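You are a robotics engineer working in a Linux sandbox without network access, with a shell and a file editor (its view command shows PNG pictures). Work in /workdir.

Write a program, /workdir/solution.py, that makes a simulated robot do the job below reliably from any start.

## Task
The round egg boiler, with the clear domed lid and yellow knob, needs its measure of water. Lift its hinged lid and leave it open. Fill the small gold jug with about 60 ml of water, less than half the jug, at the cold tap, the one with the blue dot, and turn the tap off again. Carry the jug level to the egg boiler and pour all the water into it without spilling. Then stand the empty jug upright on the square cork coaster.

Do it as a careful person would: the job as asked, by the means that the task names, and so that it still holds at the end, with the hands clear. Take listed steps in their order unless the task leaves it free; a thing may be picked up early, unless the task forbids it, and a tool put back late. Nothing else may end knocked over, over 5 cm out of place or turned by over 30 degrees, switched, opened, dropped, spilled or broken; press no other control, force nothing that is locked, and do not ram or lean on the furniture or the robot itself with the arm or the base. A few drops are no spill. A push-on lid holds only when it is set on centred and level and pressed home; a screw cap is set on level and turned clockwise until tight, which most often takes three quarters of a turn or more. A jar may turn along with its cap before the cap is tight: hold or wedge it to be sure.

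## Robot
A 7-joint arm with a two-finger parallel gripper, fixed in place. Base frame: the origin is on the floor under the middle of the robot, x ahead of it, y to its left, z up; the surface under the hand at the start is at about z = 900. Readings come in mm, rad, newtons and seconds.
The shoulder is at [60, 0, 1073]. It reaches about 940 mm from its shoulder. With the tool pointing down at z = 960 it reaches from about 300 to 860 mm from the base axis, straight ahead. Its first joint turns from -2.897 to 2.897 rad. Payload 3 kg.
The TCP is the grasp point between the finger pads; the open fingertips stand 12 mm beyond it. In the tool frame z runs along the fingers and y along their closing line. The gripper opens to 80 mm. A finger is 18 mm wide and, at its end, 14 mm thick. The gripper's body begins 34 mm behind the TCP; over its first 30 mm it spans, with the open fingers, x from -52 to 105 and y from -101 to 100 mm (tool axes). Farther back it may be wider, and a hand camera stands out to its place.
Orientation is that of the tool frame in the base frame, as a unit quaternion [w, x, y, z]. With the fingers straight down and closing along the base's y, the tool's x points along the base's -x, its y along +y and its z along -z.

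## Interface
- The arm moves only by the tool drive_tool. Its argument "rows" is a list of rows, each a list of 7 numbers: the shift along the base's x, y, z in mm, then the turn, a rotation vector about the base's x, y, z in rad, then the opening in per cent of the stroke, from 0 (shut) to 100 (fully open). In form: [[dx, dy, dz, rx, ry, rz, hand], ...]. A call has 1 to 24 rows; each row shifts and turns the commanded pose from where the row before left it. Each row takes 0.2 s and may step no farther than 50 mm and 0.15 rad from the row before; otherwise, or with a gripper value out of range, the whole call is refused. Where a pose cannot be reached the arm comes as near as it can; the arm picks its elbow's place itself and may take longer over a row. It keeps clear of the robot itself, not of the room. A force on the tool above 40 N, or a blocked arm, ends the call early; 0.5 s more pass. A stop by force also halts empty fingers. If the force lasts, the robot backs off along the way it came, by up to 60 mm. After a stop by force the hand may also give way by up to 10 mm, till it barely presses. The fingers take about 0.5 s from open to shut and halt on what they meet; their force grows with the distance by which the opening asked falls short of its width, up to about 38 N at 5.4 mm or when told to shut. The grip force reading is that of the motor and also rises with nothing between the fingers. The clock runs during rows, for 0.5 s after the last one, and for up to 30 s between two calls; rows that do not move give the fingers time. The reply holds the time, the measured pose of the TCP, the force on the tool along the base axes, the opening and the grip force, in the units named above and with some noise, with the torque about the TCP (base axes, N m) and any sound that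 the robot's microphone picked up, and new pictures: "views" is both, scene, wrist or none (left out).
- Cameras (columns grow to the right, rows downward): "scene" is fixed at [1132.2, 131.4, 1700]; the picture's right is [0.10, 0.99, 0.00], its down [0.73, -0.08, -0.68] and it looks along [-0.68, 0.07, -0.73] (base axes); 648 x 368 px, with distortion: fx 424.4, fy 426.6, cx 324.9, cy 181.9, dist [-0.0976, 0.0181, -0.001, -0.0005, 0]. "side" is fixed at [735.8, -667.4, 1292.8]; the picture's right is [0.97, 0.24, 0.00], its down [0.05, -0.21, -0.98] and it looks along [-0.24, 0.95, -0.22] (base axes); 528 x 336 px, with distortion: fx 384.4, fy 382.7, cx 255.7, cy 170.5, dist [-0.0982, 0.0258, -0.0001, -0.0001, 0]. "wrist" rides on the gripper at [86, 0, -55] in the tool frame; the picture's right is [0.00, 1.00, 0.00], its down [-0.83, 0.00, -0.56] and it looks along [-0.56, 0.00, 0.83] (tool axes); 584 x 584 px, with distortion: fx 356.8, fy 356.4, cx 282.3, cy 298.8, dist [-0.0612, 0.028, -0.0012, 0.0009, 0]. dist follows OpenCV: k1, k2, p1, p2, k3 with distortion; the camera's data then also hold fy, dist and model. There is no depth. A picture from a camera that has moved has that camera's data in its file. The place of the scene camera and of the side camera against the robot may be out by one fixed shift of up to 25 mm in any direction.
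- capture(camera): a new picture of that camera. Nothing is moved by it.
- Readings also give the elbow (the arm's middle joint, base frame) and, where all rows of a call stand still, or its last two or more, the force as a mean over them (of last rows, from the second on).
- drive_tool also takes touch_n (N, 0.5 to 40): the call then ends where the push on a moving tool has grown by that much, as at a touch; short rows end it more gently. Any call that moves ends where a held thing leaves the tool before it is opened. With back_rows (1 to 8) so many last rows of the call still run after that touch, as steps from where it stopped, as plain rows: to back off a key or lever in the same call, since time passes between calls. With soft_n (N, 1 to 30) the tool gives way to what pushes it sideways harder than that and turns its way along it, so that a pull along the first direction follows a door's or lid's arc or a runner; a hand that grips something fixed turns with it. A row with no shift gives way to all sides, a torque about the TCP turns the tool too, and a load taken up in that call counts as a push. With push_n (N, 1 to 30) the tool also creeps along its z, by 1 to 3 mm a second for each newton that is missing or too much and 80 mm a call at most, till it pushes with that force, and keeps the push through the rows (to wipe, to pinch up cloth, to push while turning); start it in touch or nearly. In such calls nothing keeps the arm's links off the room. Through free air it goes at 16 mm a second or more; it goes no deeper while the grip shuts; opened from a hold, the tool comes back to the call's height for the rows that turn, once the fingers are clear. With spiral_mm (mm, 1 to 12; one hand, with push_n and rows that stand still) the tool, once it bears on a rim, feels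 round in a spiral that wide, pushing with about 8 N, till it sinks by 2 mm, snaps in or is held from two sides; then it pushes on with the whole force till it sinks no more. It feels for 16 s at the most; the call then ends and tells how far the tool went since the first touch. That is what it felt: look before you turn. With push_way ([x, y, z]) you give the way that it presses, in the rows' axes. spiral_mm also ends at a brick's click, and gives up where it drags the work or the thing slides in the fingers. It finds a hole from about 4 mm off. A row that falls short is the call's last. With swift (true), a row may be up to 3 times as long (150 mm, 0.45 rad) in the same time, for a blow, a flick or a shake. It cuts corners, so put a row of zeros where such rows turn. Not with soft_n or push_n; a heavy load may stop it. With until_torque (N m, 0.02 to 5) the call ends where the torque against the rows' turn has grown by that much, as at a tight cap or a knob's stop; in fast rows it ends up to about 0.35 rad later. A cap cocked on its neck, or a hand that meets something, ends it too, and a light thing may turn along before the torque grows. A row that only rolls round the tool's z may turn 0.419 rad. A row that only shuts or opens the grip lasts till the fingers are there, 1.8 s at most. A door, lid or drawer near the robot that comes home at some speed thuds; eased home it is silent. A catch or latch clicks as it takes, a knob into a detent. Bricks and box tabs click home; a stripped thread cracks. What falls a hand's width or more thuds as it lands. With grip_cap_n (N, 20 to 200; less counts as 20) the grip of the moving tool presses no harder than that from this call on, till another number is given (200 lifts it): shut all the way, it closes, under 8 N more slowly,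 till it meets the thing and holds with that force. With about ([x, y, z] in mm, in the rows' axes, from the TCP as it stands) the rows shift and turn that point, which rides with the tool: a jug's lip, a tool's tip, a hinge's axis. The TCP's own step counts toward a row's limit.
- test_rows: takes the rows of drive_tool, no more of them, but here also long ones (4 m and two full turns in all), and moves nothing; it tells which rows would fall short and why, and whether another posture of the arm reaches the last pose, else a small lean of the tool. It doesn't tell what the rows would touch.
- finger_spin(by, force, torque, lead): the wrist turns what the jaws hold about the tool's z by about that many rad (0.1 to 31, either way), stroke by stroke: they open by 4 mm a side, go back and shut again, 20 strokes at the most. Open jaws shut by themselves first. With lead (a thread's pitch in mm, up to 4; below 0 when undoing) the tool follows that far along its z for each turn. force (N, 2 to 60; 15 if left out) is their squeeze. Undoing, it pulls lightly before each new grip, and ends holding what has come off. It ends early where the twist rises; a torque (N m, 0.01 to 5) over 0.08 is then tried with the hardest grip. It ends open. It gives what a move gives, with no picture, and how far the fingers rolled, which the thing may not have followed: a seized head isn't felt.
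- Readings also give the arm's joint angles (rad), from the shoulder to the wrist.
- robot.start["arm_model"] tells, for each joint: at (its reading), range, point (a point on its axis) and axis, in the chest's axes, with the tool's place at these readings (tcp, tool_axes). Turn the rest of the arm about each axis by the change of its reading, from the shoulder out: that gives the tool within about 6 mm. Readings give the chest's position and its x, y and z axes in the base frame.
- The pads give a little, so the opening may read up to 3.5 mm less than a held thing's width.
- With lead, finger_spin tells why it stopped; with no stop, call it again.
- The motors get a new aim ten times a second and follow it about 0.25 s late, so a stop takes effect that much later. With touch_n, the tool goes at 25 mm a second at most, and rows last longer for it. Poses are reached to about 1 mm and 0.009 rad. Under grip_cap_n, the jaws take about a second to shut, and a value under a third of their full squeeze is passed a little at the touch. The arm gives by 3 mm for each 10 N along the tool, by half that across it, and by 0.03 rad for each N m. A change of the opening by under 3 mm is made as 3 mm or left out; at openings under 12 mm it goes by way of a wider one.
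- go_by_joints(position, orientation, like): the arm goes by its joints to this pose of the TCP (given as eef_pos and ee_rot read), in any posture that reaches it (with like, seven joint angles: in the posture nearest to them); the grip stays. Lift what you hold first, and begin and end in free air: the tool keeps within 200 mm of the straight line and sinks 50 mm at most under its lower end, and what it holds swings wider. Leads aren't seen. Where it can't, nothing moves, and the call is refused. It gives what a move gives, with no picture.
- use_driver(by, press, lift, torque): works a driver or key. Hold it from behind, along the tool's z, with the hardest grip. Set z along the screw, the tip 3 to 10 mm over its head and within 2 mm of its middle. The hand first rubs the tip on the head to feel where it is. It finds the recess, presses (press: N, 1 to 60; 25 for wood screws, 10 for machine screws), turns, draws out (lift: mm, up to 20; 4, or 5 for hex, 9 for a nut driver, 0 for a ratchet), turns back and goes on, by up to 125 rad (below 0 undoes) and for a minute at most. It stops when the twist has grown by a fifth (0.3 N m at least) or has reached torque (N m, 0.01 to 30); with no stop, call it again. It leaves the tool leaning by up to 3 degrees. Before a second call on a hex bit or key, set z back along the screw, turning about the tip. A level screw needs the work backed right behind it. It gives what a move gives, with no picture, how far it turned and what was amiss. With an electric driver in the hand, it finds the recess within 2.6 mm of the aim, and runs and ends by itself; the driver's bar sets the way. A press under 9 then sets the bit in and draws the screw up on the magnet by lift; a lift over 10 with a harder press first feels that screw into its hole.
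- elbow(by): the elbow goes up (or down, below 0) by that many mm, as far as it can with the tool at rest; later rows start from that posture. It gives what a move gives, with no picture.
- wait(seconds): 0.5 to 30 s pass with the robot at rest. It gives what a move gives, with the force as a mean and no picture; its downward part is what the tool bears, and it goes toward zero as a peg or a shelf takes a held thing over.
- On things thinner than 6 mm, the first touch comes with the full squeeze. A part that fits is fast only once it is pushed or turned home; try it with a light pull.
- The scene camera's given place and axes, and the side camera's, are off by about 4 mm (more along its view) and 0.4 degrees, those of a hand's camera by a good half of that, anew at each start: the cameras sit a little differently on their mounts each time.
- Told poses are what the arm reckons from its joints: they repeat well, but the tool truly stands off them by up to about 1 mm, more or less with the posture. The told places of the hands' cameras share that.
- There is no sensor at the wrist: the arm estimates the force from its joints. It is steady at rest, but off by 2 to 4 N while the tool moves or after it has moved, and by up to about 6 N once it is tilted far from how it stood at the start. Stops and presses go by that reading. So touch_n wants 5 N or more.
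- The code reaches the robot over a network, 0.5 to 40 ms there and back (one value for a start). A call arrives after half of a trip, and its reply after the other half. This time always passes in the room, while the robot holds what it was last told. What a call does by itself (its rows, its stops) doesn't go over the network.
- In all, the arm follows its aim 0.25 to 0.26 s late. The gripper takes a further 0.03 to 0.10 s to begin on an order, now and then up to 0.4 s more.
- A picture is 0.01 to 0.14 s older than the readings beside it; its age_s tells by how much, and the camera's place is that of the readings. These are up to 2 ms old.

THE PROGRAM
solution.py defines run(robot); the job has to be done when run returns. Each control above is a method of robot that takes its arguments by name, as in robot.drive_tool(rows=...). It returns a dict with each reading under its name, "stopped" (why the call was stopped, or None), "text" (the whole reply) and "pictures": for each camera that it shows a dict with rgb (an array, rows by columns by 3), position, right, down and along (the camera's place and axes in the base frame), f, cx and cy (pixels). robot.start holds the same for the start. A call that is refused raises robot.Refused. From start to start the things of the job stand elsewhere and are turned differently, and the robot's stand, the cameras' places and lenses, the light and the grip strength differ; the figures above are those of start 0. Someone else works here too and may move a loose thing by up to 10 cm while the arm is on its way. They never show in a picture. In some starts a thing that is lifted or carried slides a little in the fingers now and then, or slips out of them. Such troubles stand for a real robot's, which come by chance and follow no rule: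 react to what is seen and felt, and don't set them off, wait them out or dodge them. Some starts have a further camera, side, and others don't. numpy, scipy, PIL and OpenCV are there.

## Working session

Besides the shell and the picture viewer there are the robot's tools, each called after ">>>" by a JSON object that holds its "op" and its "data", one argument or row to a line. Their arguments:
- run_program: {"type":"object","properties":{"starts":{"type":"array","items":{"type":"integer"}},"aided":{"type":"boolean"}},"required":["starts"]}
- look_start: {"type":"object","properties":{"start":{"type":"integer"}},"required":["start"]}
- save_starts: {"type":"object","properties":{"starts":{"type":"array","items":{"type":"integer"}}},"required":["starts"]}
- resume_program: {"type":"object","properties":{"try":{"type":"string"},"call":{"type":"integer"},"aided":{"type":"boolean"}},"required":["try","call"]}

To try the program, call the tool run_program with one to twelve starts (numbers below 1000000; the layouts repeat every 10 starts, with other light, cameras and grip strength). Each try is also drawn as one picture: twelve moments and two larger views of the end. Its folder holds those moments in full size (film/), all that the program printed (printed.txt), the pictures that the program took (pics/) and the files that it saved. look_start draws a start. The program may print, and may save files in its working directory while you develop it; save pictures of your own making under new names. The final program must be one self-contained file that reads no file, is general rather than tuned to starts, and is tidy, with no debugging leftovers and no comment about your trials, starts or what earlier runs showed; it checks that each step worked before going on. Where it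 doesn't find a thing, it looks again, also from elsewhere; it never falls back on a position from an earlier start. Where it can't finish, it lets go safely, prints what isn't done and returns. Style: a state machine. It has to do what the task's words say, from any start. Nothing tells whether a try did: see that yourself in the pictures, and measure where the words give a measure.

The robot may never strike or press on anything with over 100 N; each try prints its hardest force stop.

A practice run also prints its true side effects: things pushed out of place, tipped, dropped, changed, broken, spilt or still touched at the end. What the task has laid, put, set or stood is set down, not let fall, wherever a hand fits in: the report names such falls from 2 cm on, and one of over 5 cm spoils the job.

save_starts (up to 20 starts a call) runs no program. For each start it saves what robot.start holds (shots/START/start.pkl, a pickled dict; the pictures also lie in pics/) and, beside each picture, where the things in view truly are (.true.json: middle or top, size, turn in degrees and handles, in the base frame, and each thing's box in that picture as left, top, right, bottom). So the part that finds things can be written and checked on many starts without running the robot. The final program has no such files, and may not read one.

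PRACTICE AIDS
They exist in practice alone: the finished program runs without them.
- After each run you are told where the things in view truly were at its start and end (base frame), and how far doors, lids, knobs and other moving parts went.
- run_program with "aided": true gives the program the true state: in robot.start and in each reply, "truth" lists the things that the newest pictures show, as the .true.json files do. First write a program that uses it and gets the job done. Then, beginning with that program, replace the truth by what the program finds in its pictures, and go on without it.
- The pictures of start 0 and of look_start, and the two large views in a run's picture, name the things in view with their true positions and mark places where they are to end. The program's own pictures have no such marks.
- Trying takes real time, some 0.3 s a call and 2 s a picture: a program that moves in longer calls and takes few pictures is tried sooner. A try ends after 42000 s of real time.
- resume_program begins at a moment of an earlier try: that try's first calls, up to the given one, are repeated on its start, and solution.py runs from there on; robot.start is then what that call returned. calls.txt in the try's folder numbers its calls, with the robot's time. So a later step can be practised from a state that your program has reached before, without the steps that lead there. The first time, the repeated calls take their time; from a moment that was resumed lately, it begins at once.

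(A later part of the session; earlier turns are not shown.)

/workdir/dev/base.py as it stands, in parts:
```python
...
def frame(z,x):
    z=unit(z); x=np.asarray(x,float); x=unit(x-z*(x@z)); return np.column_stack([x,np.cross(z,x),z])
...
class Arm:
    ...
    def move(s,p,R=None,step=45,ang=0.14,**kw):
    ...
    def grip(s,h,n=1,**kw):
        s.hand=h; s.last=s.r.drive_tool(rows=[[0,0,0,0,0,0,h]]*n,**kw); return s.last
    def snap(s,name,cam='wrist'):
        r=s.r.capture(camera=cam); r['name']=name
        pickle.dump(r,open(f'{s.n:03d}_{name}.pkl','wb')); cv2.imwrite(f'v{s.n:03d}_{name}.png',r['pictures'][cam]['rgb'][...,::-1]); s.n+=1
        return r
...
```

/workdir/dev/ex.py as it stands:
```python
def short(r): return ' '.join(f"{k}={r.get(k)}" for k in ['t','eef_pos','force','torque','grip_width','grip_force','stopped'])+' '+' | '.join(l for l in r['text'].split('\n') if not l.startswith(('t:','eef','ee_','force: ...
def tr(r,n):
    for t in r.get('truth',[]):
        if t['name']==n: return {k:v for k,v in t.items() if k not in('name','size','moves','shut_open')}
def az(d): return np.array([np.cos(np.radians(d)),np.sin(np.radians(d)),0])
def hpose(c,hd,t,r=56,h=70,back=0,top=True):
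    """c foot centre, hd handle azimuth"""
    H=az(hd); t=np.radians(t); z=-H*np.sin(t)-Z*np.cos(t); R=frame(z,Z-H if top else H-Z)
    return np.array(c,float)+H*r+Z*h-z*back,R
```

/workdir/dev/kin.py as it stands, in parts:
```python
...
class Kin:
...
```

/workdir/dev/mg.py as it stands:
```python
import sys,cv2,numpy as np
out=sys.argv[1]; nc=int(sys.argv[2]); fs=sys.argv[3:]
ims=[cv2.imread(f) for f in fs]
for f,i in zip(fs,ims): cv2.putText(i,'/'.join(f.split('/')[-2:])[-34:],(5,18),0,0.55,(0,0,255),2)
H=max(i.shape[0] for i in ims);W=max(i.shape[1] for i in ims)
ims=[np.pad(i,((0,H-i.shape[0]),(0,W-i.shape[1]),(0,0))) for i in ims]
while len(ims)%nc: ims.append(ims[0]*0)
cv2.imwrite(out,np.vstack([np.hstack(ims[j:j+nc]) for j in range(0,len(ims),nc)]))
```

>>> {"op": "run_program", "data": {
  "starts": [1],
  "aided": true
}}

```text
start 1: the program ran to its end; ended at 28 s after 23 calls; force stops 0; side effects: gilt cream jug was dropped, not set down; picture: runs/005_start1/film.png
truly, at the start (base frame, mm): egg boiler lid middle [365.0, 616.0, 1014.0], turned to -0.0 degrees (shut 0.0, open 95.0); gilt cream jug middle [468.0, 422.0, 943.0], turned -60.0 degrees; egg boiler middle [366.0, 612.0, 935.0], turned 12.0 degrees; cork coaster middle [316.0, 428.0, 902.0], turned -166.0 degrees; cold tap middle [100.0, 805.0, 1035.0], turned to 0.0 degrees (shut 0.0, open 90.0)
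truly, at the end (base frame, mm): egg boiler lid middle [365.0, 616.0, 1014.0], turned to -0.0 degrees (shut 0.0, open 95.0); gilt cream jug middle [37.0, 576.0, 786.0], turned 7.0 degrees; egg boiler middle [366.0, 612.0, 935.0], turned 12.0 degrees; cork coaster middle [316.0, 428.0, 902.0], turned -166.0 degrees; egg boiler switch middle [374.0, 518.0, 932.0], turned to 0.0 degrees (shut 0.0, open 18.0); cold tap middle [100.0, 805.0, 1035.0], turned to 0.0 degrees (shut 0.0, open 90.0); hot tap middle [-90.0, 811.0, 1035.0], turned to 0.0 degrees (shut 0.0, open 90.0)
truly, parts that move: egg boiler lid turns from 0 (shut) to 95 (open) degrees: -0 at the start, -0 to -0 on the way, -0 at the end; cold tap turns from 0 (shut) to 90 (open) degrees: 0 at the start, 0 to 0 on the way, 0 at the end; egg boiler switch turns from 0 (shut) to 18 (open) degrees: 0 at the start, 0 to 0 on the way, 0 at the end; soap drawer slides from 0 (shut) to 180 (open) mm: 0 at the start, 0 to 0 on the way, 0 at the end; hot tap turns from 0 (shut) to 90 (open) degrees: 0 at the start, 0 to 0 on the way, 0 at the end
 2.477, 1.216, -0.571, 2.063] | out of reach, approached as far as the arm can: row 1 (row 1: joint 6, 7 at its end (1 is at the shoulder); short by 7.0 mm and 0.017 rad)
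{'centre': [134.0, 565.0, 959.0], 'yaw': -105.0, 'tilt': 6, 'foot_top_z': [911.0, 1008.0], 'handles': [[123.0, 523.0, 979.0]]}
short 32.70061161507527 t: 23.2
eef_pos: [125.2, 532.4, 983.3]
ee_rot: [-0.225, 0.737, 0.566, 0.293]
force: [3.6, 1.3, -1.7]
torque: [-0.06, 0.58, 0.36]
grip_width: 11.5
grip_force: 44.1
joint angles: [0.412, 0.346, 1.342, 2.471, 1.213, -0.576, 2.061]
elbow: [142.0, 122.9, 1363.9]
out of reach, approached as far as the arm can: row 4 (row 4: joint 6, 7 at its end (1 is at the shoulder); short by 5.0 mm and 0.017 rad)
joints allow a turn about the tool's z of: [0.0, -6.283]
chest position: [0.0, -0.0, 1073.0]
chest axes: [[1.0, 0.0, 0.0], [0.0, 1.0, 0.0], [0.0, 0.0, 1.0]]
t=23.2 eef_pos=[125.2, 532.4, 983.3] force=[3.6, 1.3, -1.7] torque=[-0.06, 0.58, 0.36] grip_width=11.5 grip_force=44.1 stopped=None joint angles: [0.412, 0.346, 1.342, 2.471, 1.213, -0.576, 2.061] | out of reach, approached as far as the arm can: row 4 (row 4: joint 6, 7 at its end (1 is at the shoulder); short by 5.0 mm and 0.017 rad)
{'centre': [134.0, 565.0, 952.0], 'yaw': -105.0, 'tilt': 7, 'foot_top_z': [903.0, 1001.0], 'handles': [[123.0, 523.0, 972.0]]}
{'centre': [55.0, 577.0, 787.0], 'yaw': 4.0, 'tilt': 10, 'foot_top_z': [735.0, 839.0], 'handles': [[103.0, 580.0, 794.0]]}
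short 73.8128054014358 t: 27.6
eef_pos: [108.3, 473.4, 1154.0]
ee_rot: [-0.23, 0.733, 0.568, 0.295]
force: [2.3, 1.0, -0.7]
torque: [0.07, 0.27, 0.14]
grip_width: 39.6
grip_force: 0.0
joint angles: [-1.154, 0.25, 2.854, 2.154, 2.531, -0.572, 0.771]
elbow: [82.0, 8.2, 1398.9]
out of reach, approached as far as the arm can: row 6 (row 6: joint 3, 6 at its end (1 is at the shoulder); short by 7.0 mm and 0.0 rad)
joints allow a turn about the tool's z of: [1.222, -4.363]
chest position: [-0.1, -0.0, 1073.0]
chest axes: [[1.0, 0.0, 0.0001], [0.0, 1.0, 0.0], [-0.0001, 0.0, 1.0]]
t=27.6 eef_pos=[108.3, 473.4, 1154.0] force=[2.3, 1.0, -0.7] torque=[0.07, 0.27, 0.14] grip_width=39.6 grip_force=0.0 stopped=None joint angles: [-1.154, 0.25, 2.854, 2.154, 2.531, -0.572, 0.771] | out of reach, approached as far as the arm can: row 6 (row 6: joint 3, 6 at its end (1 is at the shoulder); short by 7.0 mm and 0.0 rad)
{'centre': [37.0, 576.0, 786.0], 'yaw': 7.0, 'tilt': 0, 'foot_top_z': [743.0, 829.0], 'handles': [[83.0, 582.0, 801.0]]}
```

```bash
cd /workdir; grep -E "^t=|^\{|^\[" runs/005_start1/printed.txt | cut -c1-330; python3 dev/mg.py dev/m.png 4 runs/005_start1/v*.png runs/005_start1/film/0[35]*
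```

```text
[-0.37671863  0.19879634  0.78958463  2.01697289  0.69626848  1.18974426
t=5.7 eef_pos=[529.8, 314.9, 1134.5] force=[0.5, 2.1, -2.8] torque=[-0.07, 0.16, 0.15] grip_width=79.9 grip_force=0.0 stopped=None joint angles: [-1.707, -1.379, 1.154, 1.859, 1.915, 2.515, 0.953]
t=8.6 eef_pos=[487.2, 388.5, 970.5] force=[1.6, 1.2, -0.7] torque=[-0.15, 0.35, 0.06] grip_width=40.0 grip_force=0.1 stopped=None joint angles: [-1.424, -1.45, 1.442, 2.063, 1.979, 2.196, 0.888]
t=9.9 eef_pos=[486.0, 388.9, 970.2] force=[1.4, 1.0, -0.6] torque=[-0.09, 0.33, 0.08] grip_width=11.5 grip_force=44.0 stopped=None mean force: [1.62, 1.06, -0.65] | joint angles: [-1.422, -1.449, 1.442, 2.066, 1.979, 2.196, 0.89]
{'centre': [467.0, 422.0, 943.0], 'yaw': -60.0, 'tilt': 0, 'foot_top_z': [900.0, 986.0], 'handles': [[490.0, 382.0, 958.0]]}
t=11.8 eef_pos=[486.5, 389.0, 1071.1] force=[1.9, 1.7, -2.0] torque=[-0.31, 0.23, 0.18] grip_width=11.5 grip_force=43.9 stopped=None joint angles: [-1.445, -1.353, 1.285, 1.984, 1.881, 2.278, 0.979]
t=14.3 eef_pos=[486.5, 389.1, 1070.9] force=[2.0, 1.6, -1.8] torque=[-0.29, 0.26, 0.17] grip_width=11.5 grip_force=43.9 stopped=None mean force: [1.95, 1.67, -1.88] | joint angles: [-1.445, -1.353, 1.285, 1.984, 1.881, 2.278, 0.979]
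{'centre': [468.0, 421.0, 1041.0], 'yaw': -60.0, 'tilt': 3, 'foot_top_z': [995.0, 1087.0], 'handles': [[491.0, 381.0, 1059.0]]}
t=19.0 eef_pos=[206.3, 488.4, 1069.1] force=[1.2, 1.4, -2.9] torque=[0.04, 0.31, 0.23] grip_width=11.5 grip_force=44.4 stopped=None joint angles: [-1.428, 0.291, 2.833, 2.637, 0.922, 0.003, 2.094] | out of reach, approached as far as the arm can: row 13 (row 13: joint 3, 7 at its end (1 is at the shoulder); short by 13.0 mm and 
{'centre': [208.0, 524.0, 1038.0], 'yaw': -94.0, 'tilt': 6, 'foot_top_z': [990.0, 1086.0], 'handles': [[205.0, 479.0, 1058.0]]}
t=21.1 eef_pos=[126.7, 527.0, 996.0] force=[2.8, 1.6, -2.5] torque=[0.04, 0.3, 0.27] grip_width=11.5 grip_force=43.6 stopped=None joint angles: [0.29, 0.328, 1.459, 2.503, 1.194, -0.572, 2.072] | out of reach, approached as far as the arm can: row 7 (row 7: joint 6, 7 at its end (1 is at the shoulder); short by 20.0 mm and 0.035
t=21.8 eef_pos=[125.2, 532.2, 990.6] force=[3.0, 1.0, -3.0] torque=[0.17, 0.41, 0.24] grip_width=11.5 grip_force=43.5 stopped=None joint angles: [0.379, 0.328, 1.377, 2.477, 1.216, -0.571, 2.063] | out of reach, approached as far as the arm can: row 1 (row 1: joint 6, 7 at its end (1 is at the shoulder); short by 7.0 mm and 0.01
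{'centre': [134.0, 565.0, 959.0], 'yaw': -105.0, 'tilt': 6, 'foot_top_z': [911.0, 1008.0], 'handles': [[123.0, 523.0, 979.0]]}
t=23.2 eef_pos=[125.2, 532.4, 983.3] force=[3.6, 1.3, -1.7] torque=[-0.06, 0.58, 0.36] grip_width=11.5 grip_force=44.1 stopped=None joint angles: [0.412, 0.346, 1.342, 2.471, 1.213, -0.576, 2.061] | out of reach, approached as far as the arm can: row 4 (row 4: joint 6, 7 at its end (1 is at the shoulder); short by 5.0 mm and 0.0
{'centre': [134.0, 565.0, 952.0], 'yaw': -105.0, 'tilt': 7, 'foot_top_z': [903.0, 1001.0], 'handles': [[123.0, 523.0, 972.0]]}
{'centre': [55.0, 577.0, 787.0], 'yaw': 4.0, 'tilt': 10, 'foot_top_z': [735.0, 839.0], 'handles': [[103.0, 580.0, 794.0]]}
t=27.6 eef_pos=[108.3, 473.4, 1154.0] force=[2.3, 1.0, -0.7] torque=[0.07, 0.27, 0.14] grip_width=39.6 grip_force=0.0 stopped=None joint angles: [-1.154, 0.25, 2.854, 2.154, 2.531, -0.572, 0.771] | out of reach, approached as far as the arm can: row 6 (row 6: joint 3, 6 at its end (1 is at the shoulder); short by 7.0 mm and 0.0 
{'centre': [37.0, 576.0, 786.0], 'yaw': 7.0, 'tilt': 0, 'foot_top_z': [743.0, 829.0], 'handles': [[83.0, 582.0, 801.0]]}
```

View /workdir/dev/m.png

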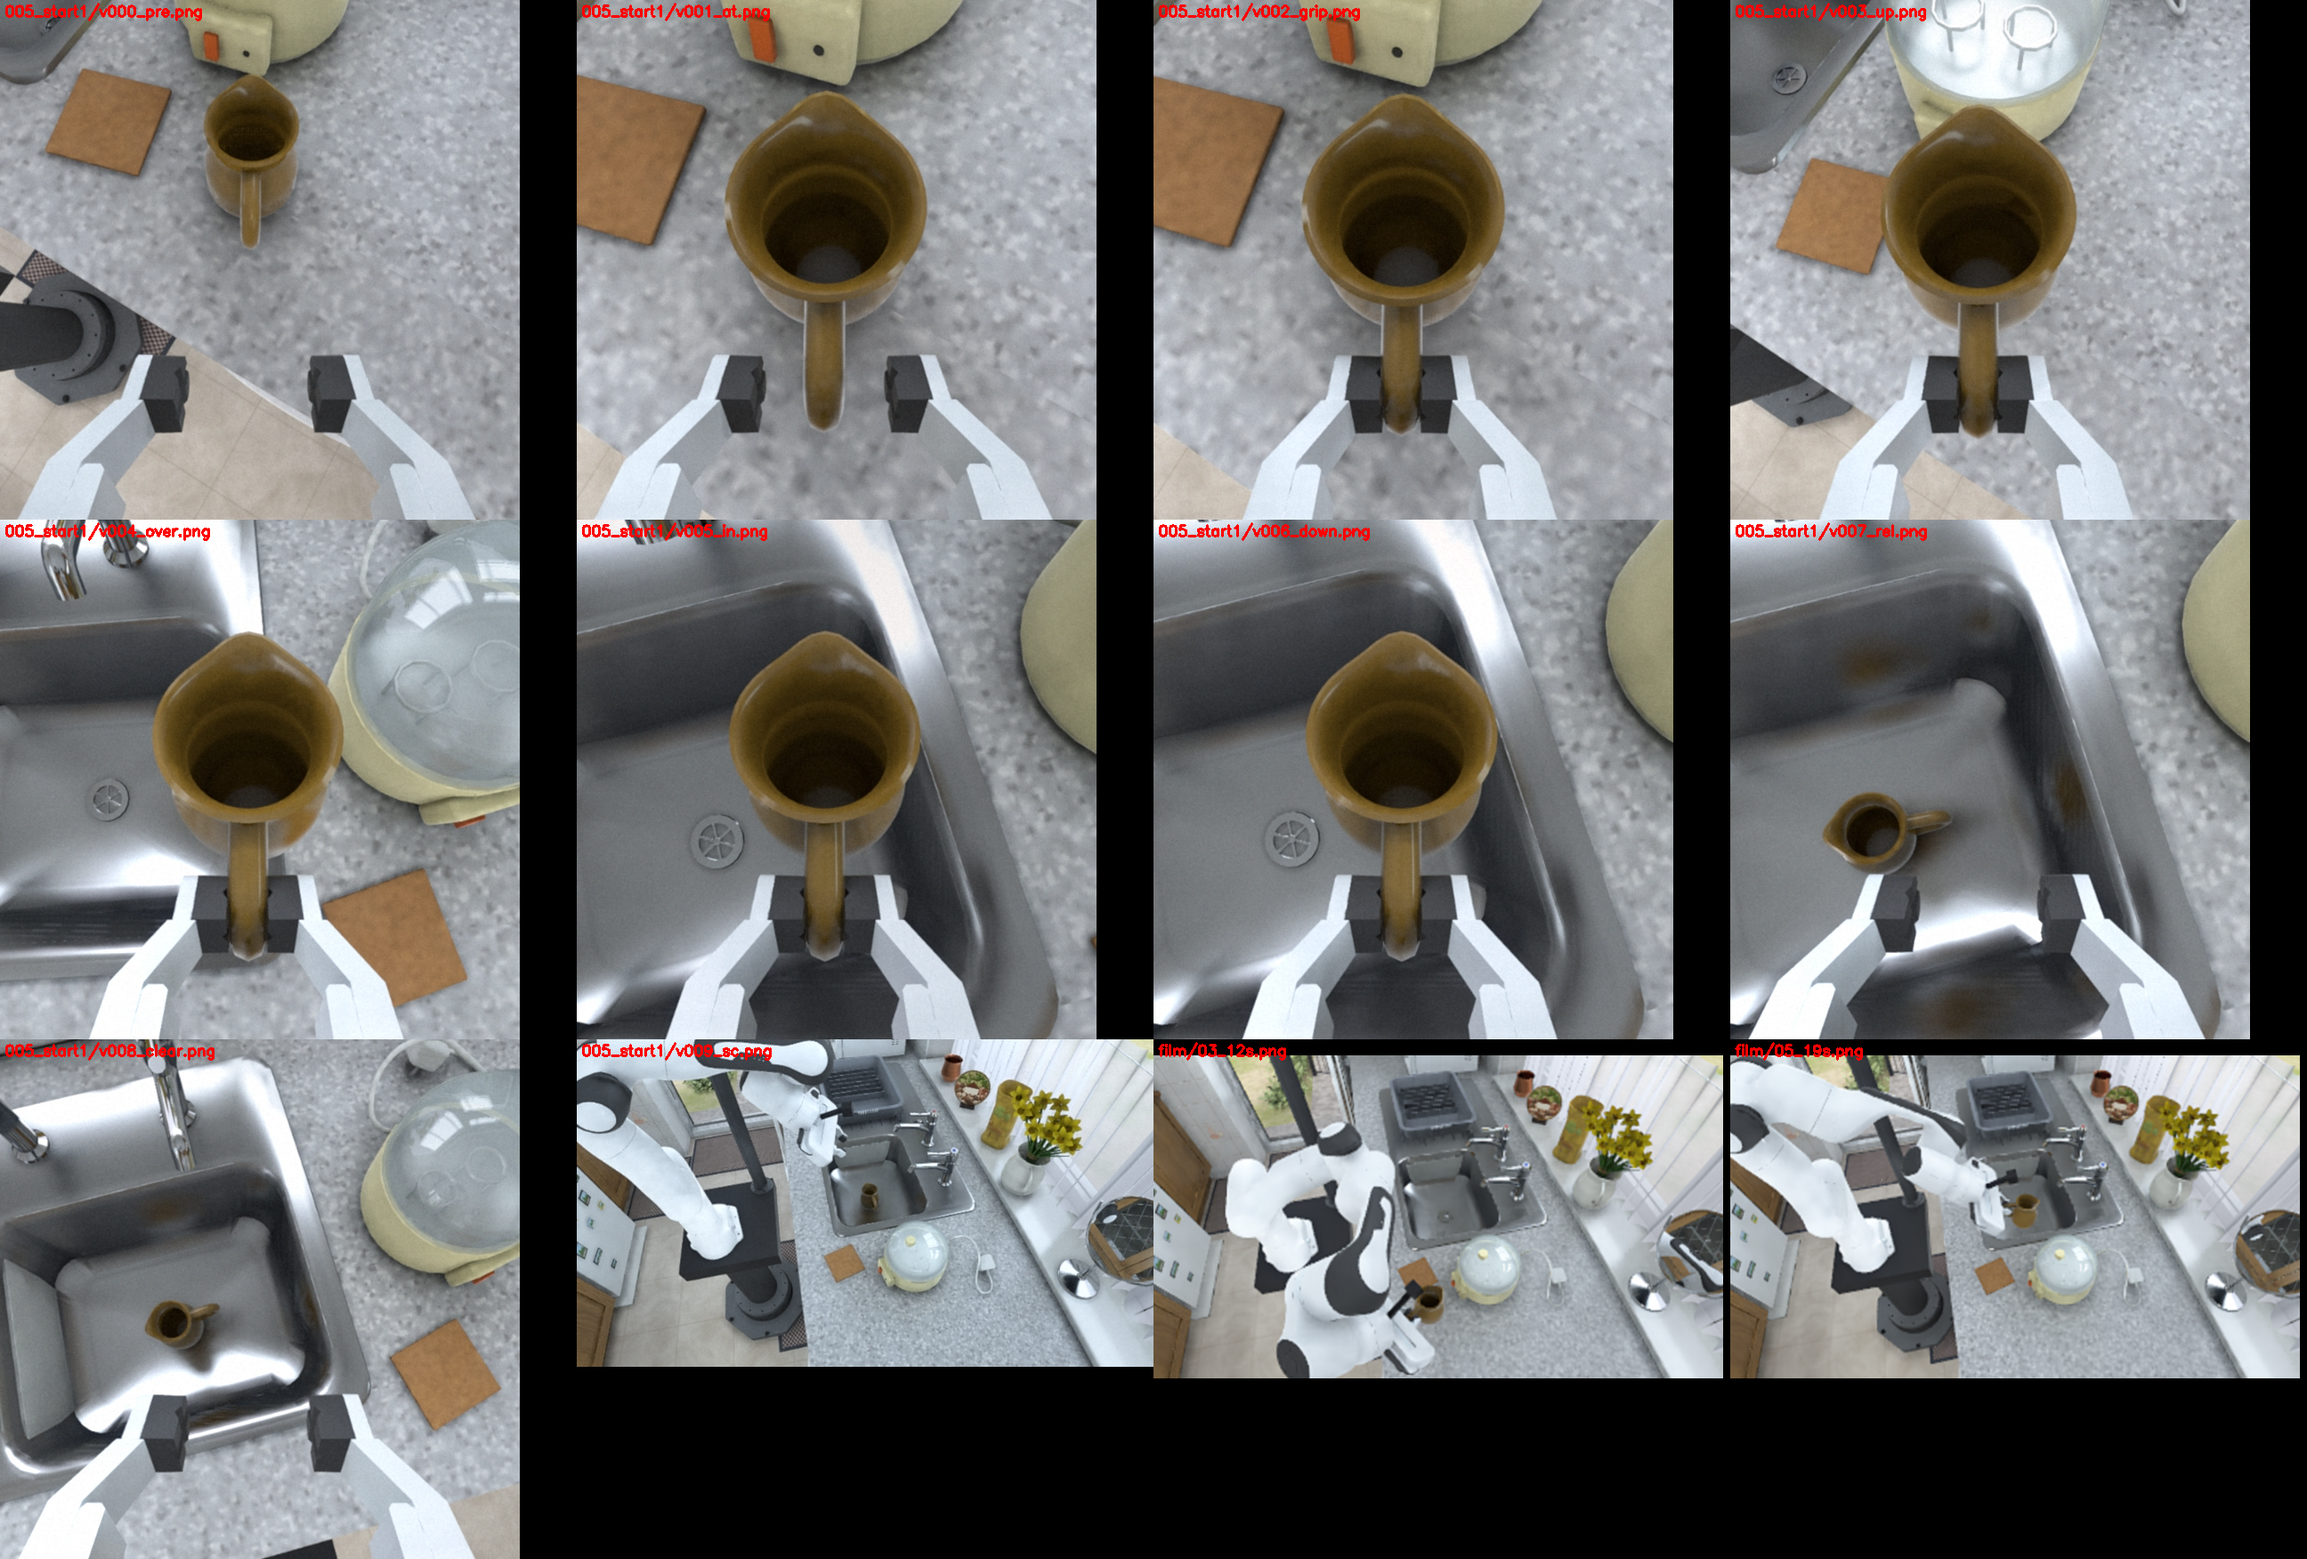

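```bash
cd /workdir; cat > dev/e5.py <<'E'
def run(robot):
    a=Arm(robot); k=Kin(robot.start)
    J='gilt cream jug'
    j=tr(robot.start,J)
    def st(tag):
        global jj
        r=a.snap(tag); jj=tr(r,J) or tr(robot.capture(camera='scene'),J); print(tag,a.last['t'],a.last['grip_width'],a.last['grip_force'],jj); return jj
    for r,h,t in [(56,70,45),(43,73,45),(43,72,20),(62,56,50),(50,66,40),(0,68,10),(0,72,0)]:
        print('=====',r,h,t)
        c=np.array(j['centre'])-az(j['yaw'])*17.5; c[2]=900
        p,R=hpose(c,j['yaw'],t,r,h,back=70)
        a.hand=50 if r else 100
        a.move([a.p[0],a.p[1],max(a.p[2],1100)]); a.move([p[0],p[1],1100],R); a.move(p,R)
        p,R=hpose(c,j['yaw'],t,r,h)
        a.move(p,R,step=20); print(short(a.last))
        a.grip(0,3); st('grip')
        a.move(p+[0,0,40],step=10); st('up')
        for i in range(3):
            a.last=robot.wait(seconds=6); st('w')
        a.move(p+[0,0,10],step=10); a.move(p+[0,0,-1],step=2,touch_n=5); st('down')
        a.grip(50 if r else 100,4); j=st('rel')
        a.move(a.p-R[:,2]*60,step=20)
E
cat dev/base.py dev/kin.py dev/ex.py dev/e5.py > solution.py
```

```text
(no output)
```

>>> {"op": "run_program", "data": {
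  "starts": [4,14],
  "aided": true
}}

```text
start 4: the program ran to its end; ended at 230 s after 140 calls; force stops 0; side effects: none; picture: runs/006_start4/film.png
truly, at the start (base frame, mm): egg boiler lid middle [761.0, 368.0, 1014.0], turned to -0.0 degrees (shut 0.0, open 95.0); gilt cream jug middle [589.0, 132.0, 943.0], turned -31.0 degrees; egg boiler middle [758.0, 370.0, 935.0], turned -115.0 degrees; cork coaster middle [433.0, 248.0, 902.0], turned 39.0 degrees
truly, at the end (base frame, mm): egg boiler lid middle [761.0, 368.0, 1014.0], turned to -0.0 degrees (shut 0.0, open 95.0); gilt cream jug middle [590.0, 132.0, 943.0], turned -31.0 degrees; egg boiler middle [758.0, 370.0, 935.0], turned -115.0 degrees; cork coaster middle [433.0, 248.0, 902.0], turned 39.0 degrees; egg boiler cord middle [854.0, 441.0, 915.0]
truly, parts that move: egg boiler lid turns from 0 (shut) to 95 (open) degrees: -0 at the start, -0 to -0 on the way, -0 at the end; washer programme dial turns from 0 (shut) to 225 (open) degrees: -0 at the start, -0 to -0 on the way, -0 at the end; washer power key slides from 0 (shut) to 3 (open) mm: -0 at the start, -0 to -0 on the way, -0 at the end; egg boiler switch turns from 0 (shut) to 18 (open) degrees: 0 at the start, 0 to 0 on the way, 0 at the end; washer start key slides from 0 (shut) to 3 (open) mm: -0 at the start, -0 to -0 on the way, -0 at the end; soap drawer slides from 0 (shut) to 180 (open) mm: 0 at the start, 0 to 0 on the way, 0 at the end
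1.4 {'centre': [590.0, 132.0, 978.0], 'yaw': -31.0, 'tilt': 0, 'foot_top_z': [935.0, 1021.0], 'handles': [[629.0, 108.0, 993.0]]}
w 186.1 55.6 40.9 {'centre': [590.0, 132.0, 978.0], 'yaw': -31.0, 'tilt': 0, 'foot_top_z': [935.0, 1021.0], 'handles': [[629.0, 108.0, 993.0]]}
w 192.6 55.6 41.2 {'centre': [590.0, 132.0, 978.0], 'yaw': -31.0, 'tilt': 0, 'foot_top_z': [935.0, 1021.0], 'handles': [[629.0, 108.0, 993.0]]}
STOP t: 195.5
eef_pos: [575.3, 141.1, 972.2]
ee_rot: [-0.083, 0.265, 0.96, 0.024]
force: [0.4, 2.0, 0.6]
torque: [-0.21, -0.03, 0.04]
grip_width: 55.6
grip_force: 41.1
joint angles: [0.15, 0.143, 0.086, 2.135, 0.131, 0.991, 0.696]
elbow: [183.9, 26.2, 1374.3]
joints allow a turn about the tool's z of: [1.396, -4.363]
chest position: [-0.0, 0.1, 1073.1]
chest axes: [[1.0, 0.0, 0.0], [0.0, 1.0, 0.0], [0.0, 0.0, 1.0]]
stopped in row 6: the force on the tool changed by as much as was asked; the commanded pose now lies on the row's line, as far along as the tool got
down 195.5 55.6 41.1 {'centre': [590.0, 132.0, 943.0], 'yaw': -31.0, 'tilt': 0, 'foot_top_z': [900.0, 986.0], 'handles': [[629.0, 108.0, 958.0]]}
rel 197.0 79.6 0.0 {'centre': [590.0, 132.0, 943.0], 'yaw': -31.0, 'tilt': 0, 'foot_top_z': [900.0, 986.0], 'handles': [[629.0, 108.0, 958.0]]}
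===== 0 72 0
t=202.5 eef_pos=[574.9, 141.1, 972.5] force=[-0.5, -0.6, 2.2] torque=[0.06, -0.04, -0.05] grip_width=79.6 grip_force=0.2 stopped=None joint angles: [0.162, 0.084, 0.106, 2.239, -0.01, 0.819, 0.815]
grip 203.8 55.6 44.9 {'centre': [590.0, 132.0, 943.0], 'yaw': -31.0, 'tilt': 0, 'foot_top_z': [900.0, 986.0], 'handles': [[629.0, 108.0, 958.0]]}
up 205.1 55.6 45.1 {'centre': [589.0, 132.0, 983.0], 'yaw': -31.0, 'tilt': 0, 'foot_top_z': [940.0, 1026.0], 'handles': [[628.0, 108.0, 998.0]]}
w 211.7 55.6 45.3 {'centre': [589.0, 132.0, 982.0], 'yaw': -31.0, 'tilt': 0, 'foot_top_z': [940.0, 1025.0], 'handles': [[628.0, 108.0, 997.0]]}
w 218.2 55.6 45.2 {'centre': [589.0, 132.0, 982.0], 'yaw': -31.0, 'tilt': 0, 'foot_top_z': [940.0, 1025.0], 'handles': [[628.0, 108.0, 997.0]]}
w 224.7 55.6 44.9 {'centre': [589.0, 132.0, 982.0], 'yaw': -31.0, 'tilt': 0, 'foot_top_z': [940.0, 1025.0], 'handles': [[628.0, 108.0, 997.0]]}
down 227.6 55.6 44.5 {'centre': [590.0, 132.0, 943.0], 'yaw': -31.0, 'tilt': 0, 'foot_top_z': [900.0, 986.0], 'handles': [[629.0, 108.0, 958.0]]}
rel 229.2 79.6 0.0 {'centre': [590.0, 132.0, 943.0], 'yaw': -31.0, 'tilt': 0, 'foot_top_z': [900.0, 986.0], 'handles': [[629.0, 108.0, 958.0]]}

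start 14: the program ran to its end; ended at 230 s after 140 calls; force stops 0; side effects: none; picture: runs/006_start14/film.png
truly, at the start (base frame, mm): egg boiler lid middle [761.0, 368.0, 1014.0], turned to -0.0 degrees (shut 0.0, open 95.0); gilt cream jug middle [589.0, 132.0, 943.0], turned -31.0 degrees; egg boiler middle [758.0, 370.0, 935.0], turned -115.0 degrees; cork coaster middle [433.0, 248.0, 902.0], turned 39.0 degrees
truly, at the end (base frame, mm): egg boiler lid middle [761.0, 368.0, 1014.0], turned to -0.0 degrees (shut 0.0, open 95.0); gilt cream jug middle [564.0, 220.0, 943.0], turned -24.0 degrees; egg boiler middle [758.0, 370.0, 935.0], turned -115.0 degrees; cork coaster middle [433.0, 248.0, 902.0], turned 39.0 degrees; soap drawer middle [433.0, 219.0, 767.0], slid to 0.0 (shut 0.0, open 180.0); washer programme dial middle [525.0, 51.0, 787.0], turned to -0.0 degrees (shut 0.0, open 225.0); egg boiler cord middle [854.0, 441.0, 915.0]; egg boiler plug middle [721.0, 567.0, 921.0], turned 45.0 degrees
truly, parts that move: egg boiler lid turns from 0 (shut) to 95 (open) degrees: -0 at the start, -0 to -0 on the way, -0 at the end; washer programme dial turns from 0 (shut) to 225 (open) degrees: -0 at the start, -0 to -0 on the way, -0 at the end; washer power key slides from 0 (shut) to 3 (open) mm: -0 at the start, -0 to -0 on the way, -0 at the end; washer start key slides from 0 (shut) to 3 (open) mm: -0 at the start, -0 to -0 on the way, -0 at the end; soap drawer slides from 0 (shut) to 180 (open) mm: 0 at the start, 0 to 0 on the way, 0 at the end
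: [900.0, 986.0], 'handles': [[608.0, 201.0, 958.0]]}
===== 0 68 10
t=169.4 eef_pos=[548.3, 227.3, 968.5] force=[-0.1, -1.2, 0.5] torque=[0.25, -0.04, -0.07] grip_width=79.9 grip_force=0.1 stopped=None joint angles: [0.309, 0.157, 0.094, 2.126, 0.141, 0.983, 0.733]
grip 170.7 58.3 44.0 {'centre': [565.0, 220.0, 943.0], 'yaw': -24.0, 'tilt': 0, 'foot_top_z': [900.0, 986.0], 'handles': [[608.0, 201.0, 958.0]]}
up 172.1 58.3 44.3 {'centre': [565.0, 219.0, 983.0], 'yaw': -24.0, 'tilt': 0, 'foot_top_z': [940.0, 1026.0], 'handles': [[607.0, 200.0, 998.0]]}
w 178.7 58.3 44.0 {'centre': [565.0, 219.0, 983.0], 'yaw': -24.0, 'tilt': 0, 'foot_top_z': [940.0, 1026.0], 'handles': [[607.0, 201.0, 998.0]]}
w 185.3 58.3 44.1 {'centre': [565.0, 219.0, 983.0], 'yaw': -24.0, 'tilt': 0, 'foot_top_z': [940.0, 1026.0], 'handles': [[607.0, 201.0, 997.0]]}
w 191.9 58.3 43.9 {'centre': [565.0, 219.0, 983.0], 'yaw': -24.0, 'tilt': 1, 'foot_top_z': [939.0, 1026.0], 'handles': [[607.0, 201.0, 997.0]]}
down 194.8 58.1 43.8 {'centre': [565.0, 220.0, 943.0], 'yaw': -24.0, 'tilt': 0, 'foot_top_z': [900.0, 986.0], 'handles': [[607.0, 201.0, 958.0]]}
rel 196.4 79.9 0.1 {'centre': [564.0, 220.0, 943.0], 'yaw': -24.0, 'tilt': 0, 'foot_top_z': [900.0, 986.0], 'handles': [[607.0, 201.0, 958.0]]}
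===== 0 72 0
t=201.9 eef_pos=[547.5, 227.0, 973.1] force=[1.9, 1.0, 0.8] torque=[-0.01, 0.31, -0.03] grip_width=79.9 grip_force=0.2 stopped=None joint angles: [0.316, 0.094, 0.12, 2.224, -0.009, 0.824, 0.86]
grip 203.3 55.6 43.9 {'centre': [564.0, 220.0, 943.0], 'yaw': -24.0, 'tilt': 0, 'foot_top_z': [900.0, 986.0], 'handles': [[607.0, 201.0, 958.0]]}
up 204.7 55.6 43.7 {'centre': [564.0, 219.0, 983.0], 'yaw': -24.0, 'tilt': 0, 'foot_top_z': [940.0, 1026.0], 'handles': [[606.0, 201.0, 998.0]]}
w 211.2 55.6 43.8 {'centre': [564.0, 220.0, 983.0], 'yaw': -24.0, 'tilt': 0, 'foot_top_z': [940.0, 1026.0], 'handles': [[606.0, 201.0, 998.0]]}
w 217.8 55.6 43.6 {'centre': [564.0, 220.0, 983.0], 'yaw': -24.0, 'tilt': 0, 'foot_top_z': [940.0, 1026.0], 'handles': [[606.0, 201.0, 998.0]]}
w 224.4 55.6 44.0 {'centre': [564.0, 220.0, 983.0], 'yaw': -24.0, 'tilt': 0, 'foot_top_z': [940.0, 1026.0], 'handles': [[606.0, 201.0, 998.0]]}
down 227.3 55.6 43.6 {'centre': [564.0, 220.0, 943.0], 'yaw': -24.0, 'tilt': 0, 'foot_top_z': [900.0, 986.0], 'handles': [[606.0, 201.0, 958.0]]}
rel 228.9 79.6 0.0 {'centre': [564.0, 220.0, 943.0], 'yaw': -24.0, 'tilt': 0, 'foot_top_z': [900.0, 986.0], 'handles': [[606.0, 201.0, 958.0]]}
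```

```bash
cd /workdir; for s in 4 14; do grep -E "^(===|grip |up |w |down |rel )" runs/006_start$s/printed.txt | sed "s/'//g; s/handles.*//; s/foot_top_z/ft/" | cut -c1-130; done
```

```text
===== 56 70 45
grip 8.2 11.5 44.7 {centre: [589.0, 132.0, 943.0], yaw: -31.0, tilt: 0, ft: [900.0, 986.0], 
up 9.7 11.7 44.8 {centre: [589.0, 132.0, 984.0], yaw: -31.0, tilt: 0, ft: [941.0, 1027.0], 
w 16.2 11.5 45.0 {centre: [589.0, 132.0, 984.0], yaw: -31.0, tilt: 0, ft: [940.0, 1027.0], 
w 22.8 11.5 45.4 {centre: [589.0, 132.0, 984.0], yaw: -31.0, tilt: 0, ft: [940.0, 1027.0], 
w 29.3 11.5 45.0 {centre: [589.0, 132.0, 984.0], yaw: -31.0, tilt: 0, ft: [940.0, 1027.0], 
down 32.2 11.7 44.4 {centre: [590.0, 132.0, 943.0], yaw: -31.0, tilt: 0, ft: [900.0, 986.0], 
rel 33.7 39.8 0.0 {centre: [590.0, 132.0, 943.0], yaw: -31.0, tilt: 0, ft: [900.0, 986.0], 
===== 43 73 45
grip 40.2 12.1 45.1 {centre: [590.0, 132.0, 943.0], yaw: -31.0, tilt: 0, ft: [900.0, 986.0], 
up 41.6 12.1 44.9 {centre: [590.0, 132.0, 983.0], yaw: -31.0, tilt: 0, ft: [940.0, 1026.0], 
w 48.1 12.1 45.0 {centre: [590.0, 132.0, 983.0], yaw: -31.0, tilt: 0, ft: [940.0, 1026.0], 
w 54.7 12.1 45.6 {centre: [590.0, 132.0, 983.0], yaw: -31.0, tilt: 0, ft: [940.0, 1026.0], 
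w 61.2 12.1 45.1 {centre: [590.0, 132.0, 983.0], yaw: -31.0, tilt: 0, ft: [940.0, 1026.0], 
down 64.1 12.1 45.1 {centre: [590.0, 132.0, 943.0], yaw: -31.0, tilt: 0, ft: [900.0, 986.0], 
rel 65.7 40.0 0.0 {centre: [590.0, 132.0, 943.0], yaw: -31.0, tilt: 0, ft: [900.0, 986.0], 
===== 43 72 20
grip 72.6 11.3 45.2 {centre: [590.0, 132.0, 943.0], yaw: -31.0, tilt: 0, ft: [900.0, 986.0], 
up 74.0 11.3 45.1 {centre: [590.0, 132.0, 983.0], yaw: -31.0, tilt: 0, ft: [940.0, 1026.0], 
w 80.5 11.3 44.8 {centre: [590.0, 132.0, 983.0], yaw: -31.0, tilt: 0, ft: [940.0, 1026.0], 
w 87.1 11.3 45.0 {centre: [590.0, 132.0, 983.0], yaw: -31.0, tilt: 0, ft: [940.0, 1026.0], 
w 93.6 11.3 45.0 {centre: [590.0, 132.0, 983.0], yaw: -31.0, tilt: 0, ft: [940.0, 1026.0], 
down 96.5 11.3 44.8 {centre: [590.0, 132.0, 943.0], yaw: -31.0, tilt: 0, ft: [900.0, 986.0], 
rel 98.1 40.3 0.1 {centre: [590.0, 132.0, 943.0], yaw: -31.0, tilt: 0, ft: [900.0, 986.0], 
===== 62 56 50
grip 105.6 11.5 44.8 {centre: [590.0, 132.0, 943.0], yaw: -31.0, tilt: 0, ft: [900.0, 986.0], 
up 106.9 11.5 44.6 {centre: [590.0, 132.0, 983.0], yaw: -31.0, tilt: 0, ft: [940.0, 1026.0], 
w 113.5 11.5 45.1 {centre: [590.0, 132.0, 983.0], yaw: -31.0, tilt: 0, ft: [940.0, 1026.0], 
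w 120.0 11.5 45.1 {centre: [590.0, 132.0, 983.0], yaw: -31.0, tilt: 0, ft: [940.0, 1026.0], 
w 126.5 11.5 45.2 {centre: [590.0, 132.0, 983.0], yaw: -31.0, tilt: 0, ft: [940.0, 1026.0], 
down 129.4 11.5 44.8 {centre: [590.0, 132.0, 943.0], yaw: -31.0, tilt: 0, ft: [900.0, 986.0], 
rel 131.0 39.6 0.0 {centre: [590.0, 132.0, 943.0], yaw: -31.0, tilt: 0, ft: [900.0, 986.0], 
===== 50 66 40
grip 138.1 12.1 45.1 {centre: [590.0, 132.0, 943.0], yaw: -31.0, tilt: 0, ft: [900.0, 986.0], 
up 139.5 12.1 45.0 {centre: [590.0, 132.0, 982.0], yaw: -31.0, tilt: 0, ft: [939.0, 1025.0], 
w 146.0 12.1 45.2 {centre: [590.0, 132.0, 982.0], yaw: -31.0, tilt: 0, ft: [939.0, 1025.0], 
w 152.6 12.1 44.6 {centre: [590.0, 132.0, 982.0], yaw: -31.0, tilt: 0, ft: [939.0, 1025.0], 
w 159.1 12.1 44.8 {centre: [590.0, 132.0, 982.0], yaw: -31.0, tilt: 0, ft: [939.0, 1025.0], 
down 162.3 12.1 44.8 {centre: [590.0, 132.0, 943.0], yaw: -31.0, tilt: 0, ft: [900.0, 986.0], 
rel 163.8 40.0 0.0 {centre: [590.0, 132.0, 943.0], yaw: -31.0, tilt: 0, ft: [900.0, 986.0], 
===== 0 68 10
grip 171.6 55.6 40.7 {centre: [590.0, 132.0, 943.0], yaw: -32.0, tilt: 0, ft: [900.0, 986.0], 
up 172.9 55.6 41.6 {centre: [589.0, 132.0, 979.0], yaw: -31.0, tilt: 0, ft: [936.0, 1022.0], 
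w 179.5 55.6 41.4 {centre: [590.0, 132.0, 978.0], yaw: -31.0, tilt: 0, ft: [935.0, 1021.0], 
w 186.1 55.6 40.9 {centre: [590.0, 132.0, 978.0], yaw: -31.0, tilt: 0, ft: [935.0, 1021.0], 
w 192.6 55.6 41.2 {centre: [590.0, 132.0, 978.0], yaw: -31.0, tilt: 0, ft: [935.0, 1021.0], 
down 195.5 55.6 41.1 {centre: [590.0, 132.0, 943.0], yaw: -31.0, tilt: 0, ft: [900.0, 986.0], 
rel 197.0 79.6 0.0 {centre: [590.0, 132.0, 943.0], yaw: -31.0, tilt: 0, ft: [900.0, 986.0], 
===== 0 72 0
grip 203.8 55.6 44.9 {centre: [590.0, 132.0, 943.0], yaw: -31.0, tilt: 0, ft: [900.0, 986.0], 
up 205.1 55.6 45.1 {centre: [589.0, 132.0, 983.0], yaw: -31.0, tilt: 0, ft: [940.0, 1026.0], 
w 211.7 55.6 45.3 {centre: [589.0, 132.0, 982.0], yaw: -31.0, tilt: 0, ft: [940.0, 1025.0], 
w 218.2 55.6 45.2 {centre: [589.0, 132.0, 982.0], yaw: -31.0, tilt: 0, ft: [940.0, 1025.0], 
w 224.7 55.6 44.9 {centre: [589.0, 132.0, 982.0], yaw: -31.0, tilt: 0, ft: [940.0, 1025.0], 
down 227.6 55.6 44.5 {centre: [590.0, 132.0, 943.0], yaw: -31.0, tilt: 0, ft: [900.0, 986.0], 
rel 229.2 79.6 0.0 {centre: [590.0, 132.0, 943.0], yaw: -31.0, tilt: 0, ft: [900.0, 986.0], 
===== 56 70 45
grip 6.5 11.5 43.6 {centre: [589.0, 132.0, 943.0], yaw: -32.0, tilt: 0, ft: [900.0, 986.0], 
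up 7.9 11.5 44.2 {centre: [589.0, 132.0, 983.0], yaw: -32.0, tilt: 0, ft: [940.0, 1026.0], 
w 14.5 11.5 44.0 {centre: [589.0, 132.0, 983.0], yaw: -32.0, tilt: 0, ft: [939.0, 1026.0], 
w 21.1 11.5 43.8 {centre: [589.0, 132.0, 983.0], yaw: -32.0, tilt: 0, ft: [939.0, 1026.0], 
w 27.6 11.5 43.7 {centre: [589.0, 132.0, 982.0], yaw: -32.0, tilt: 0, ft: [939.0, 1026.0], 
down 30.6 11.7 44.2 {centre: [590.0, 132.0, 943.0], yaw: -32.0, tilt: 0, ft: [900.0, 986.0], 
rel 32.2 39.8 0.0 {centre: [590.0, 133.0, 943.0], yaw: -31.0, tilt: 0, ft: [900.0, 986.0], 
===== 43 73 45
grip 38.8 0.0 34.2 {centre: [565.0, 220.0, 943.0], yaw: -24.0, tilt: 0, ft: [900.0, 986.0], 
up 40.2 0.0 34.1 {centre: [565.0, 220.0, 943.0], yaw: -24.0, tilt: 0, ft: [900.0, 986.0], 
w 46.8 0.0 34.3 {centre: [565.0, 220.0, 943.0], yaw: -24.0, tilt: 0, ft: [900.0, 986.0], 
w 53.4 0.0 34.2 {centre: [565.0, 220.0, 943.0], yaw: -24.0, tilt: 0, ft: [900.0, 986.0], 
w 59.9 0.0 33.9 {centre: [565.0, 220.0, 943.0], yaw: -24.0, tilt: 0, ft: [900.0, 986.0], 
down 62.9 0.0 34.0 {centre: [565.0, 220.0, 943.0], yaw: -24.0, tilt: 0, ft: [900.0, 986.0], 
rel 64.5 40.0 0.0 {centre: [565.0, 220.0, 943.0], yaw: -24.0, tilt: 0, ft: [900.0, 986.0], 
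===== 43 72 20
grip 71.7 11.3 43.7 {centre: [565.0, 219.0, 943.0], yaw: -24.0, tilt: 0, ft: [900.0, 986.0], 
up 73.0 11.3 44.2 {centre: [564.0, 220.0, 982.0], yaw: -24.0, tilt: 0, ft: [939.0, 1025.0], 
w 79.7 11.3 44.4 {centre: [564.0, 220.0, 982.0], yaw: -24.0, tilt: 0, ft: [939.0, 1025.0], 
w 86.2 11.3 43.9 {centre: [564.0, 220.0, 982.0], yaw: -24.0, tilt: 0, ft: [939.0, 1025.0], 
w 92.8 11.3 44.3 {centre: [564.0, 220.0, 982.0], yaw: -24.0, tilt: 0, ft: [939.0, 1025.0], 
down 95.8 11.3 43.8 {centre: [565.0, 220.0, 943.0], yaw: -24.0, tilt: 0, ft: [900.0, 986.0], 
rel 97.3 40.3 0.1 {centre: [565.0, 220.0, 943.0], yaw: -24.0, tilt: 0, ft: [900.0, 986.0], 
===== 62 56 50
grip 104.9 11.9 44.2 {centre: [565.0, 220.0, 943.0], yaw: -24.0, tilt: 0, ft: [900.0, 986.0], 
up 106.2 11.9 43.7 {centre: [565.0, 220.0, 983.0], yaw: -24.0, tilt: 0, ft: [940.0, 1026.0], 
w 112.8 11.9 44.0 {centre: [565.0, 220.0, 983.0], yaw: -24.0, tilt: 0, ft: [940.0, 1026.0], 
w 119.4 11.9 43.3 {centre: [565.0, 220.0, 983.0], yaw: -24.0, tilt: 0, ft: [940.0, 1026.0], 
w 126.0 11.9 44.5 {centre: [565.0, 220.0, 983.0], yaw: -24.0, tilt: 0, ft: [940.0, 1026.0], 
down 128.9 11.9 44.6 {centre: [565.0, 220.0, 943.0], yaw: -24.0, tilt: 0, ft: [900.0, 986.0], 
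rel 130.5 39.8 0.1 {centre: [565.0, 220.0, 943.0], yaw: -24.0, tilt: 0, ft: [900.0, 986.0], 
===== 50 66 40
grip 137.8 12.1 44.5 {centre: [565.0, 220.0, 943.0], yaw: -24.0, tilt: 0, ft: [900.0, 986.0], 
up 139.2 12.1 44.0 {centre: [565.0, 220.0, 983.0], yaw: -24.0, tilt: 0, ft: [940.0, 1026.0], 
w 145.8 12.1 43.8 {centre: [565.0, 220.0, 983.0], yaw: -24.0, tilt: 0, ft: [940.0, 1026.0], 
w 152.4 12.1 44.1 {centre: [565.0, 220.0, 983.0], yaw: -24.0, tilt: 0, ft: [940.0, 1026.0], 
w 159.0 12.1 44.0 {centre: [565.0, 220.0, 983.0], yaw: -24.0, tilt: 0, ft: [940.0, 1026.0], 
down 161.9 12.1 44.2 {centre: [565.0, 220.0, 943.0], yaw: -24.0, tilt: 0, ft: [900.0, 986.0], 
rel 163.5 40.0 0.0 {centre: [565.0, 220.0, 943.0], yaw: -24.0, tilt: 0, ft: [900.0, 986.0], 
===== 0 68 10
grip 170.7 58.3 44.0 {centre: [565.0, 220.0, 943.0], yaw: -24.0, tilt: 0, ft: [900.0, 986.0], 
up 172.1 58.3 44.3 {centre: [565.0, 219.0, 983.0], yaw: -24.0, tilt: 0, ft: [940.0, 1026.0], 
w 178.7 58.3 44.0 {centre: [565.0, 219.0, 983.0], yaw: -24.0, tilt: 0, ft: [940.0, 1026.0], 
w 185.3 58.3 44.1 {centre: [565.0, 219.0, 983.0], yaw: -24.0, tilt: 0, ft: [940.0, 1026.0], 
w 191.9 58.3 43.9 {centre: [565.0, 219.0, 983.0], yaw: -24.0, tilt: 1, ft: [939.0, 1026.0], 
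down 194.8 58.1 43.8 {centre: [565.0, 220.0, 943.0], yaw: -24.0, tilt: 0, ft: [900.0, 986.0], 
rel 196.4 79.9 0.1 {centre: [564.0, 220.0, 943.0], yaw: -24.0, tilt: 0, ft: [900.0, 986.0], 
===== 0 72 0
grip 203.3 55.6 43.9 {centre: [564.0, 220.0, 943.0], yaw: -24.0, tilt: 0, ft: [900.0, 986.0], 
up 204.7 55.6 43.7 {centre: [564.0, 219.0, 983.0], yaw: -24.0, tilt: 0, ft: [940.0, 1026.0], 
w 211.2 55.6 43.8 {centre: [564.0, 220.0, 983.0], yaw: -24.0, tilt: 0, ft: [940.0, 1026.0], 
w 217.8 55.6 43.6 {centre: [564.0, 220.0, 983.0], yaw: -24.0, tilt: 0, ft: [940.0, 1026.0], 
w 224.4 55.6 44.0 {centre: [564.0, 220.0, 983.0], yaw: -24.0, tilt: 0, ft: [940.0, 1026.0], 
down 227.3 55.6 43.6 {centre: [564.0, 220.0, 943.0], yaw: -24.0, tilt: 0, ft: [900.0, 986.0], 
rel 228.9 79.6 0.0 {centre: [564.0, 220.0, 943.0], yaw: -24.0, tilt: 0, ft: [900.0, 986.0], 
```

```bash
cd /workdir; cat > dev/e6.py <<'E'
def run(robot):
    a=Arm(robot); k=Kin(robot.start)
    J='gilt cream jug'
    j=tr(robot.start,J); c=np.array(j['centre'])-az(j['yaw'])*17.5; c[2]=900
    def hp(c,hd,back=0): return hpose(c,hd,40,48,69,back,False)
    def mv(*x,**kw):
        p=x[0]; a.move(*x,**kw); assert np.linalg.norm(np.array(a.last['eef_pos'])-p)<5, a.last['text']
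    p,R=hp(c,j['yaw'],80)
    a.hand=50; mv(p+[0,0,120],R); mv(p,R); a.snap('pre')
    mv(*hp(c,j['yaw']),step=20); print(short(a.last)); a.snap('at')
    a.grip(0,3); print(short(a.last)); print(tr(a.snap('grip'),J))
    mv(a.p+[0,0,130],step=25); print(short(a.last)); print(tr(a.snap('up'),J))
    out=np.array([100,816-137,743.])
    mv(*hp([60,620,1030],-115),step=25); print(short(a.last)); print(tr(a.snap('over'),J))
    mv(*hp([70,630,850],-115),step=20); print(short(a.last));
    mv(*hp(out+[0,0,15],-115),step=15); print(short(a.last)); print(tr(a.snap('in'),J))
    a.move(a.p-[0,0,25],step=3,touch_n=5); print(short(a.last)); print(tr(a.snap('down'),J))
    a.grip(50,3); print(tr(a.snap('rel'),J))
    mv(a.p-a.R[:,2]*50,step=15); mv(a.p+[-10,-20,300],step=25); print(short(a.last)); print(tr(a.snap('clear'),J))
    a.snap('sc','scene')
    pv=np.array([100,816,1049.])
    def lev(th,back=0,t=40):
        H=az(-90+th); z=-H*np.sin(np.radians(t))-Z*np.cos(np.radians(t)); return pv+H*75-z*back,frame(z,H-Z)
    mv(*lev(0,60)); a.snap('tap0'); mv(*lev(0),step=15); print(short(a.last)); print(a.snap('tap1')['truth'])
E
cat dev/base.py dev/kin.py dev/ex.py dev/e6.py > solution.py
```

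```text
(no output)
```

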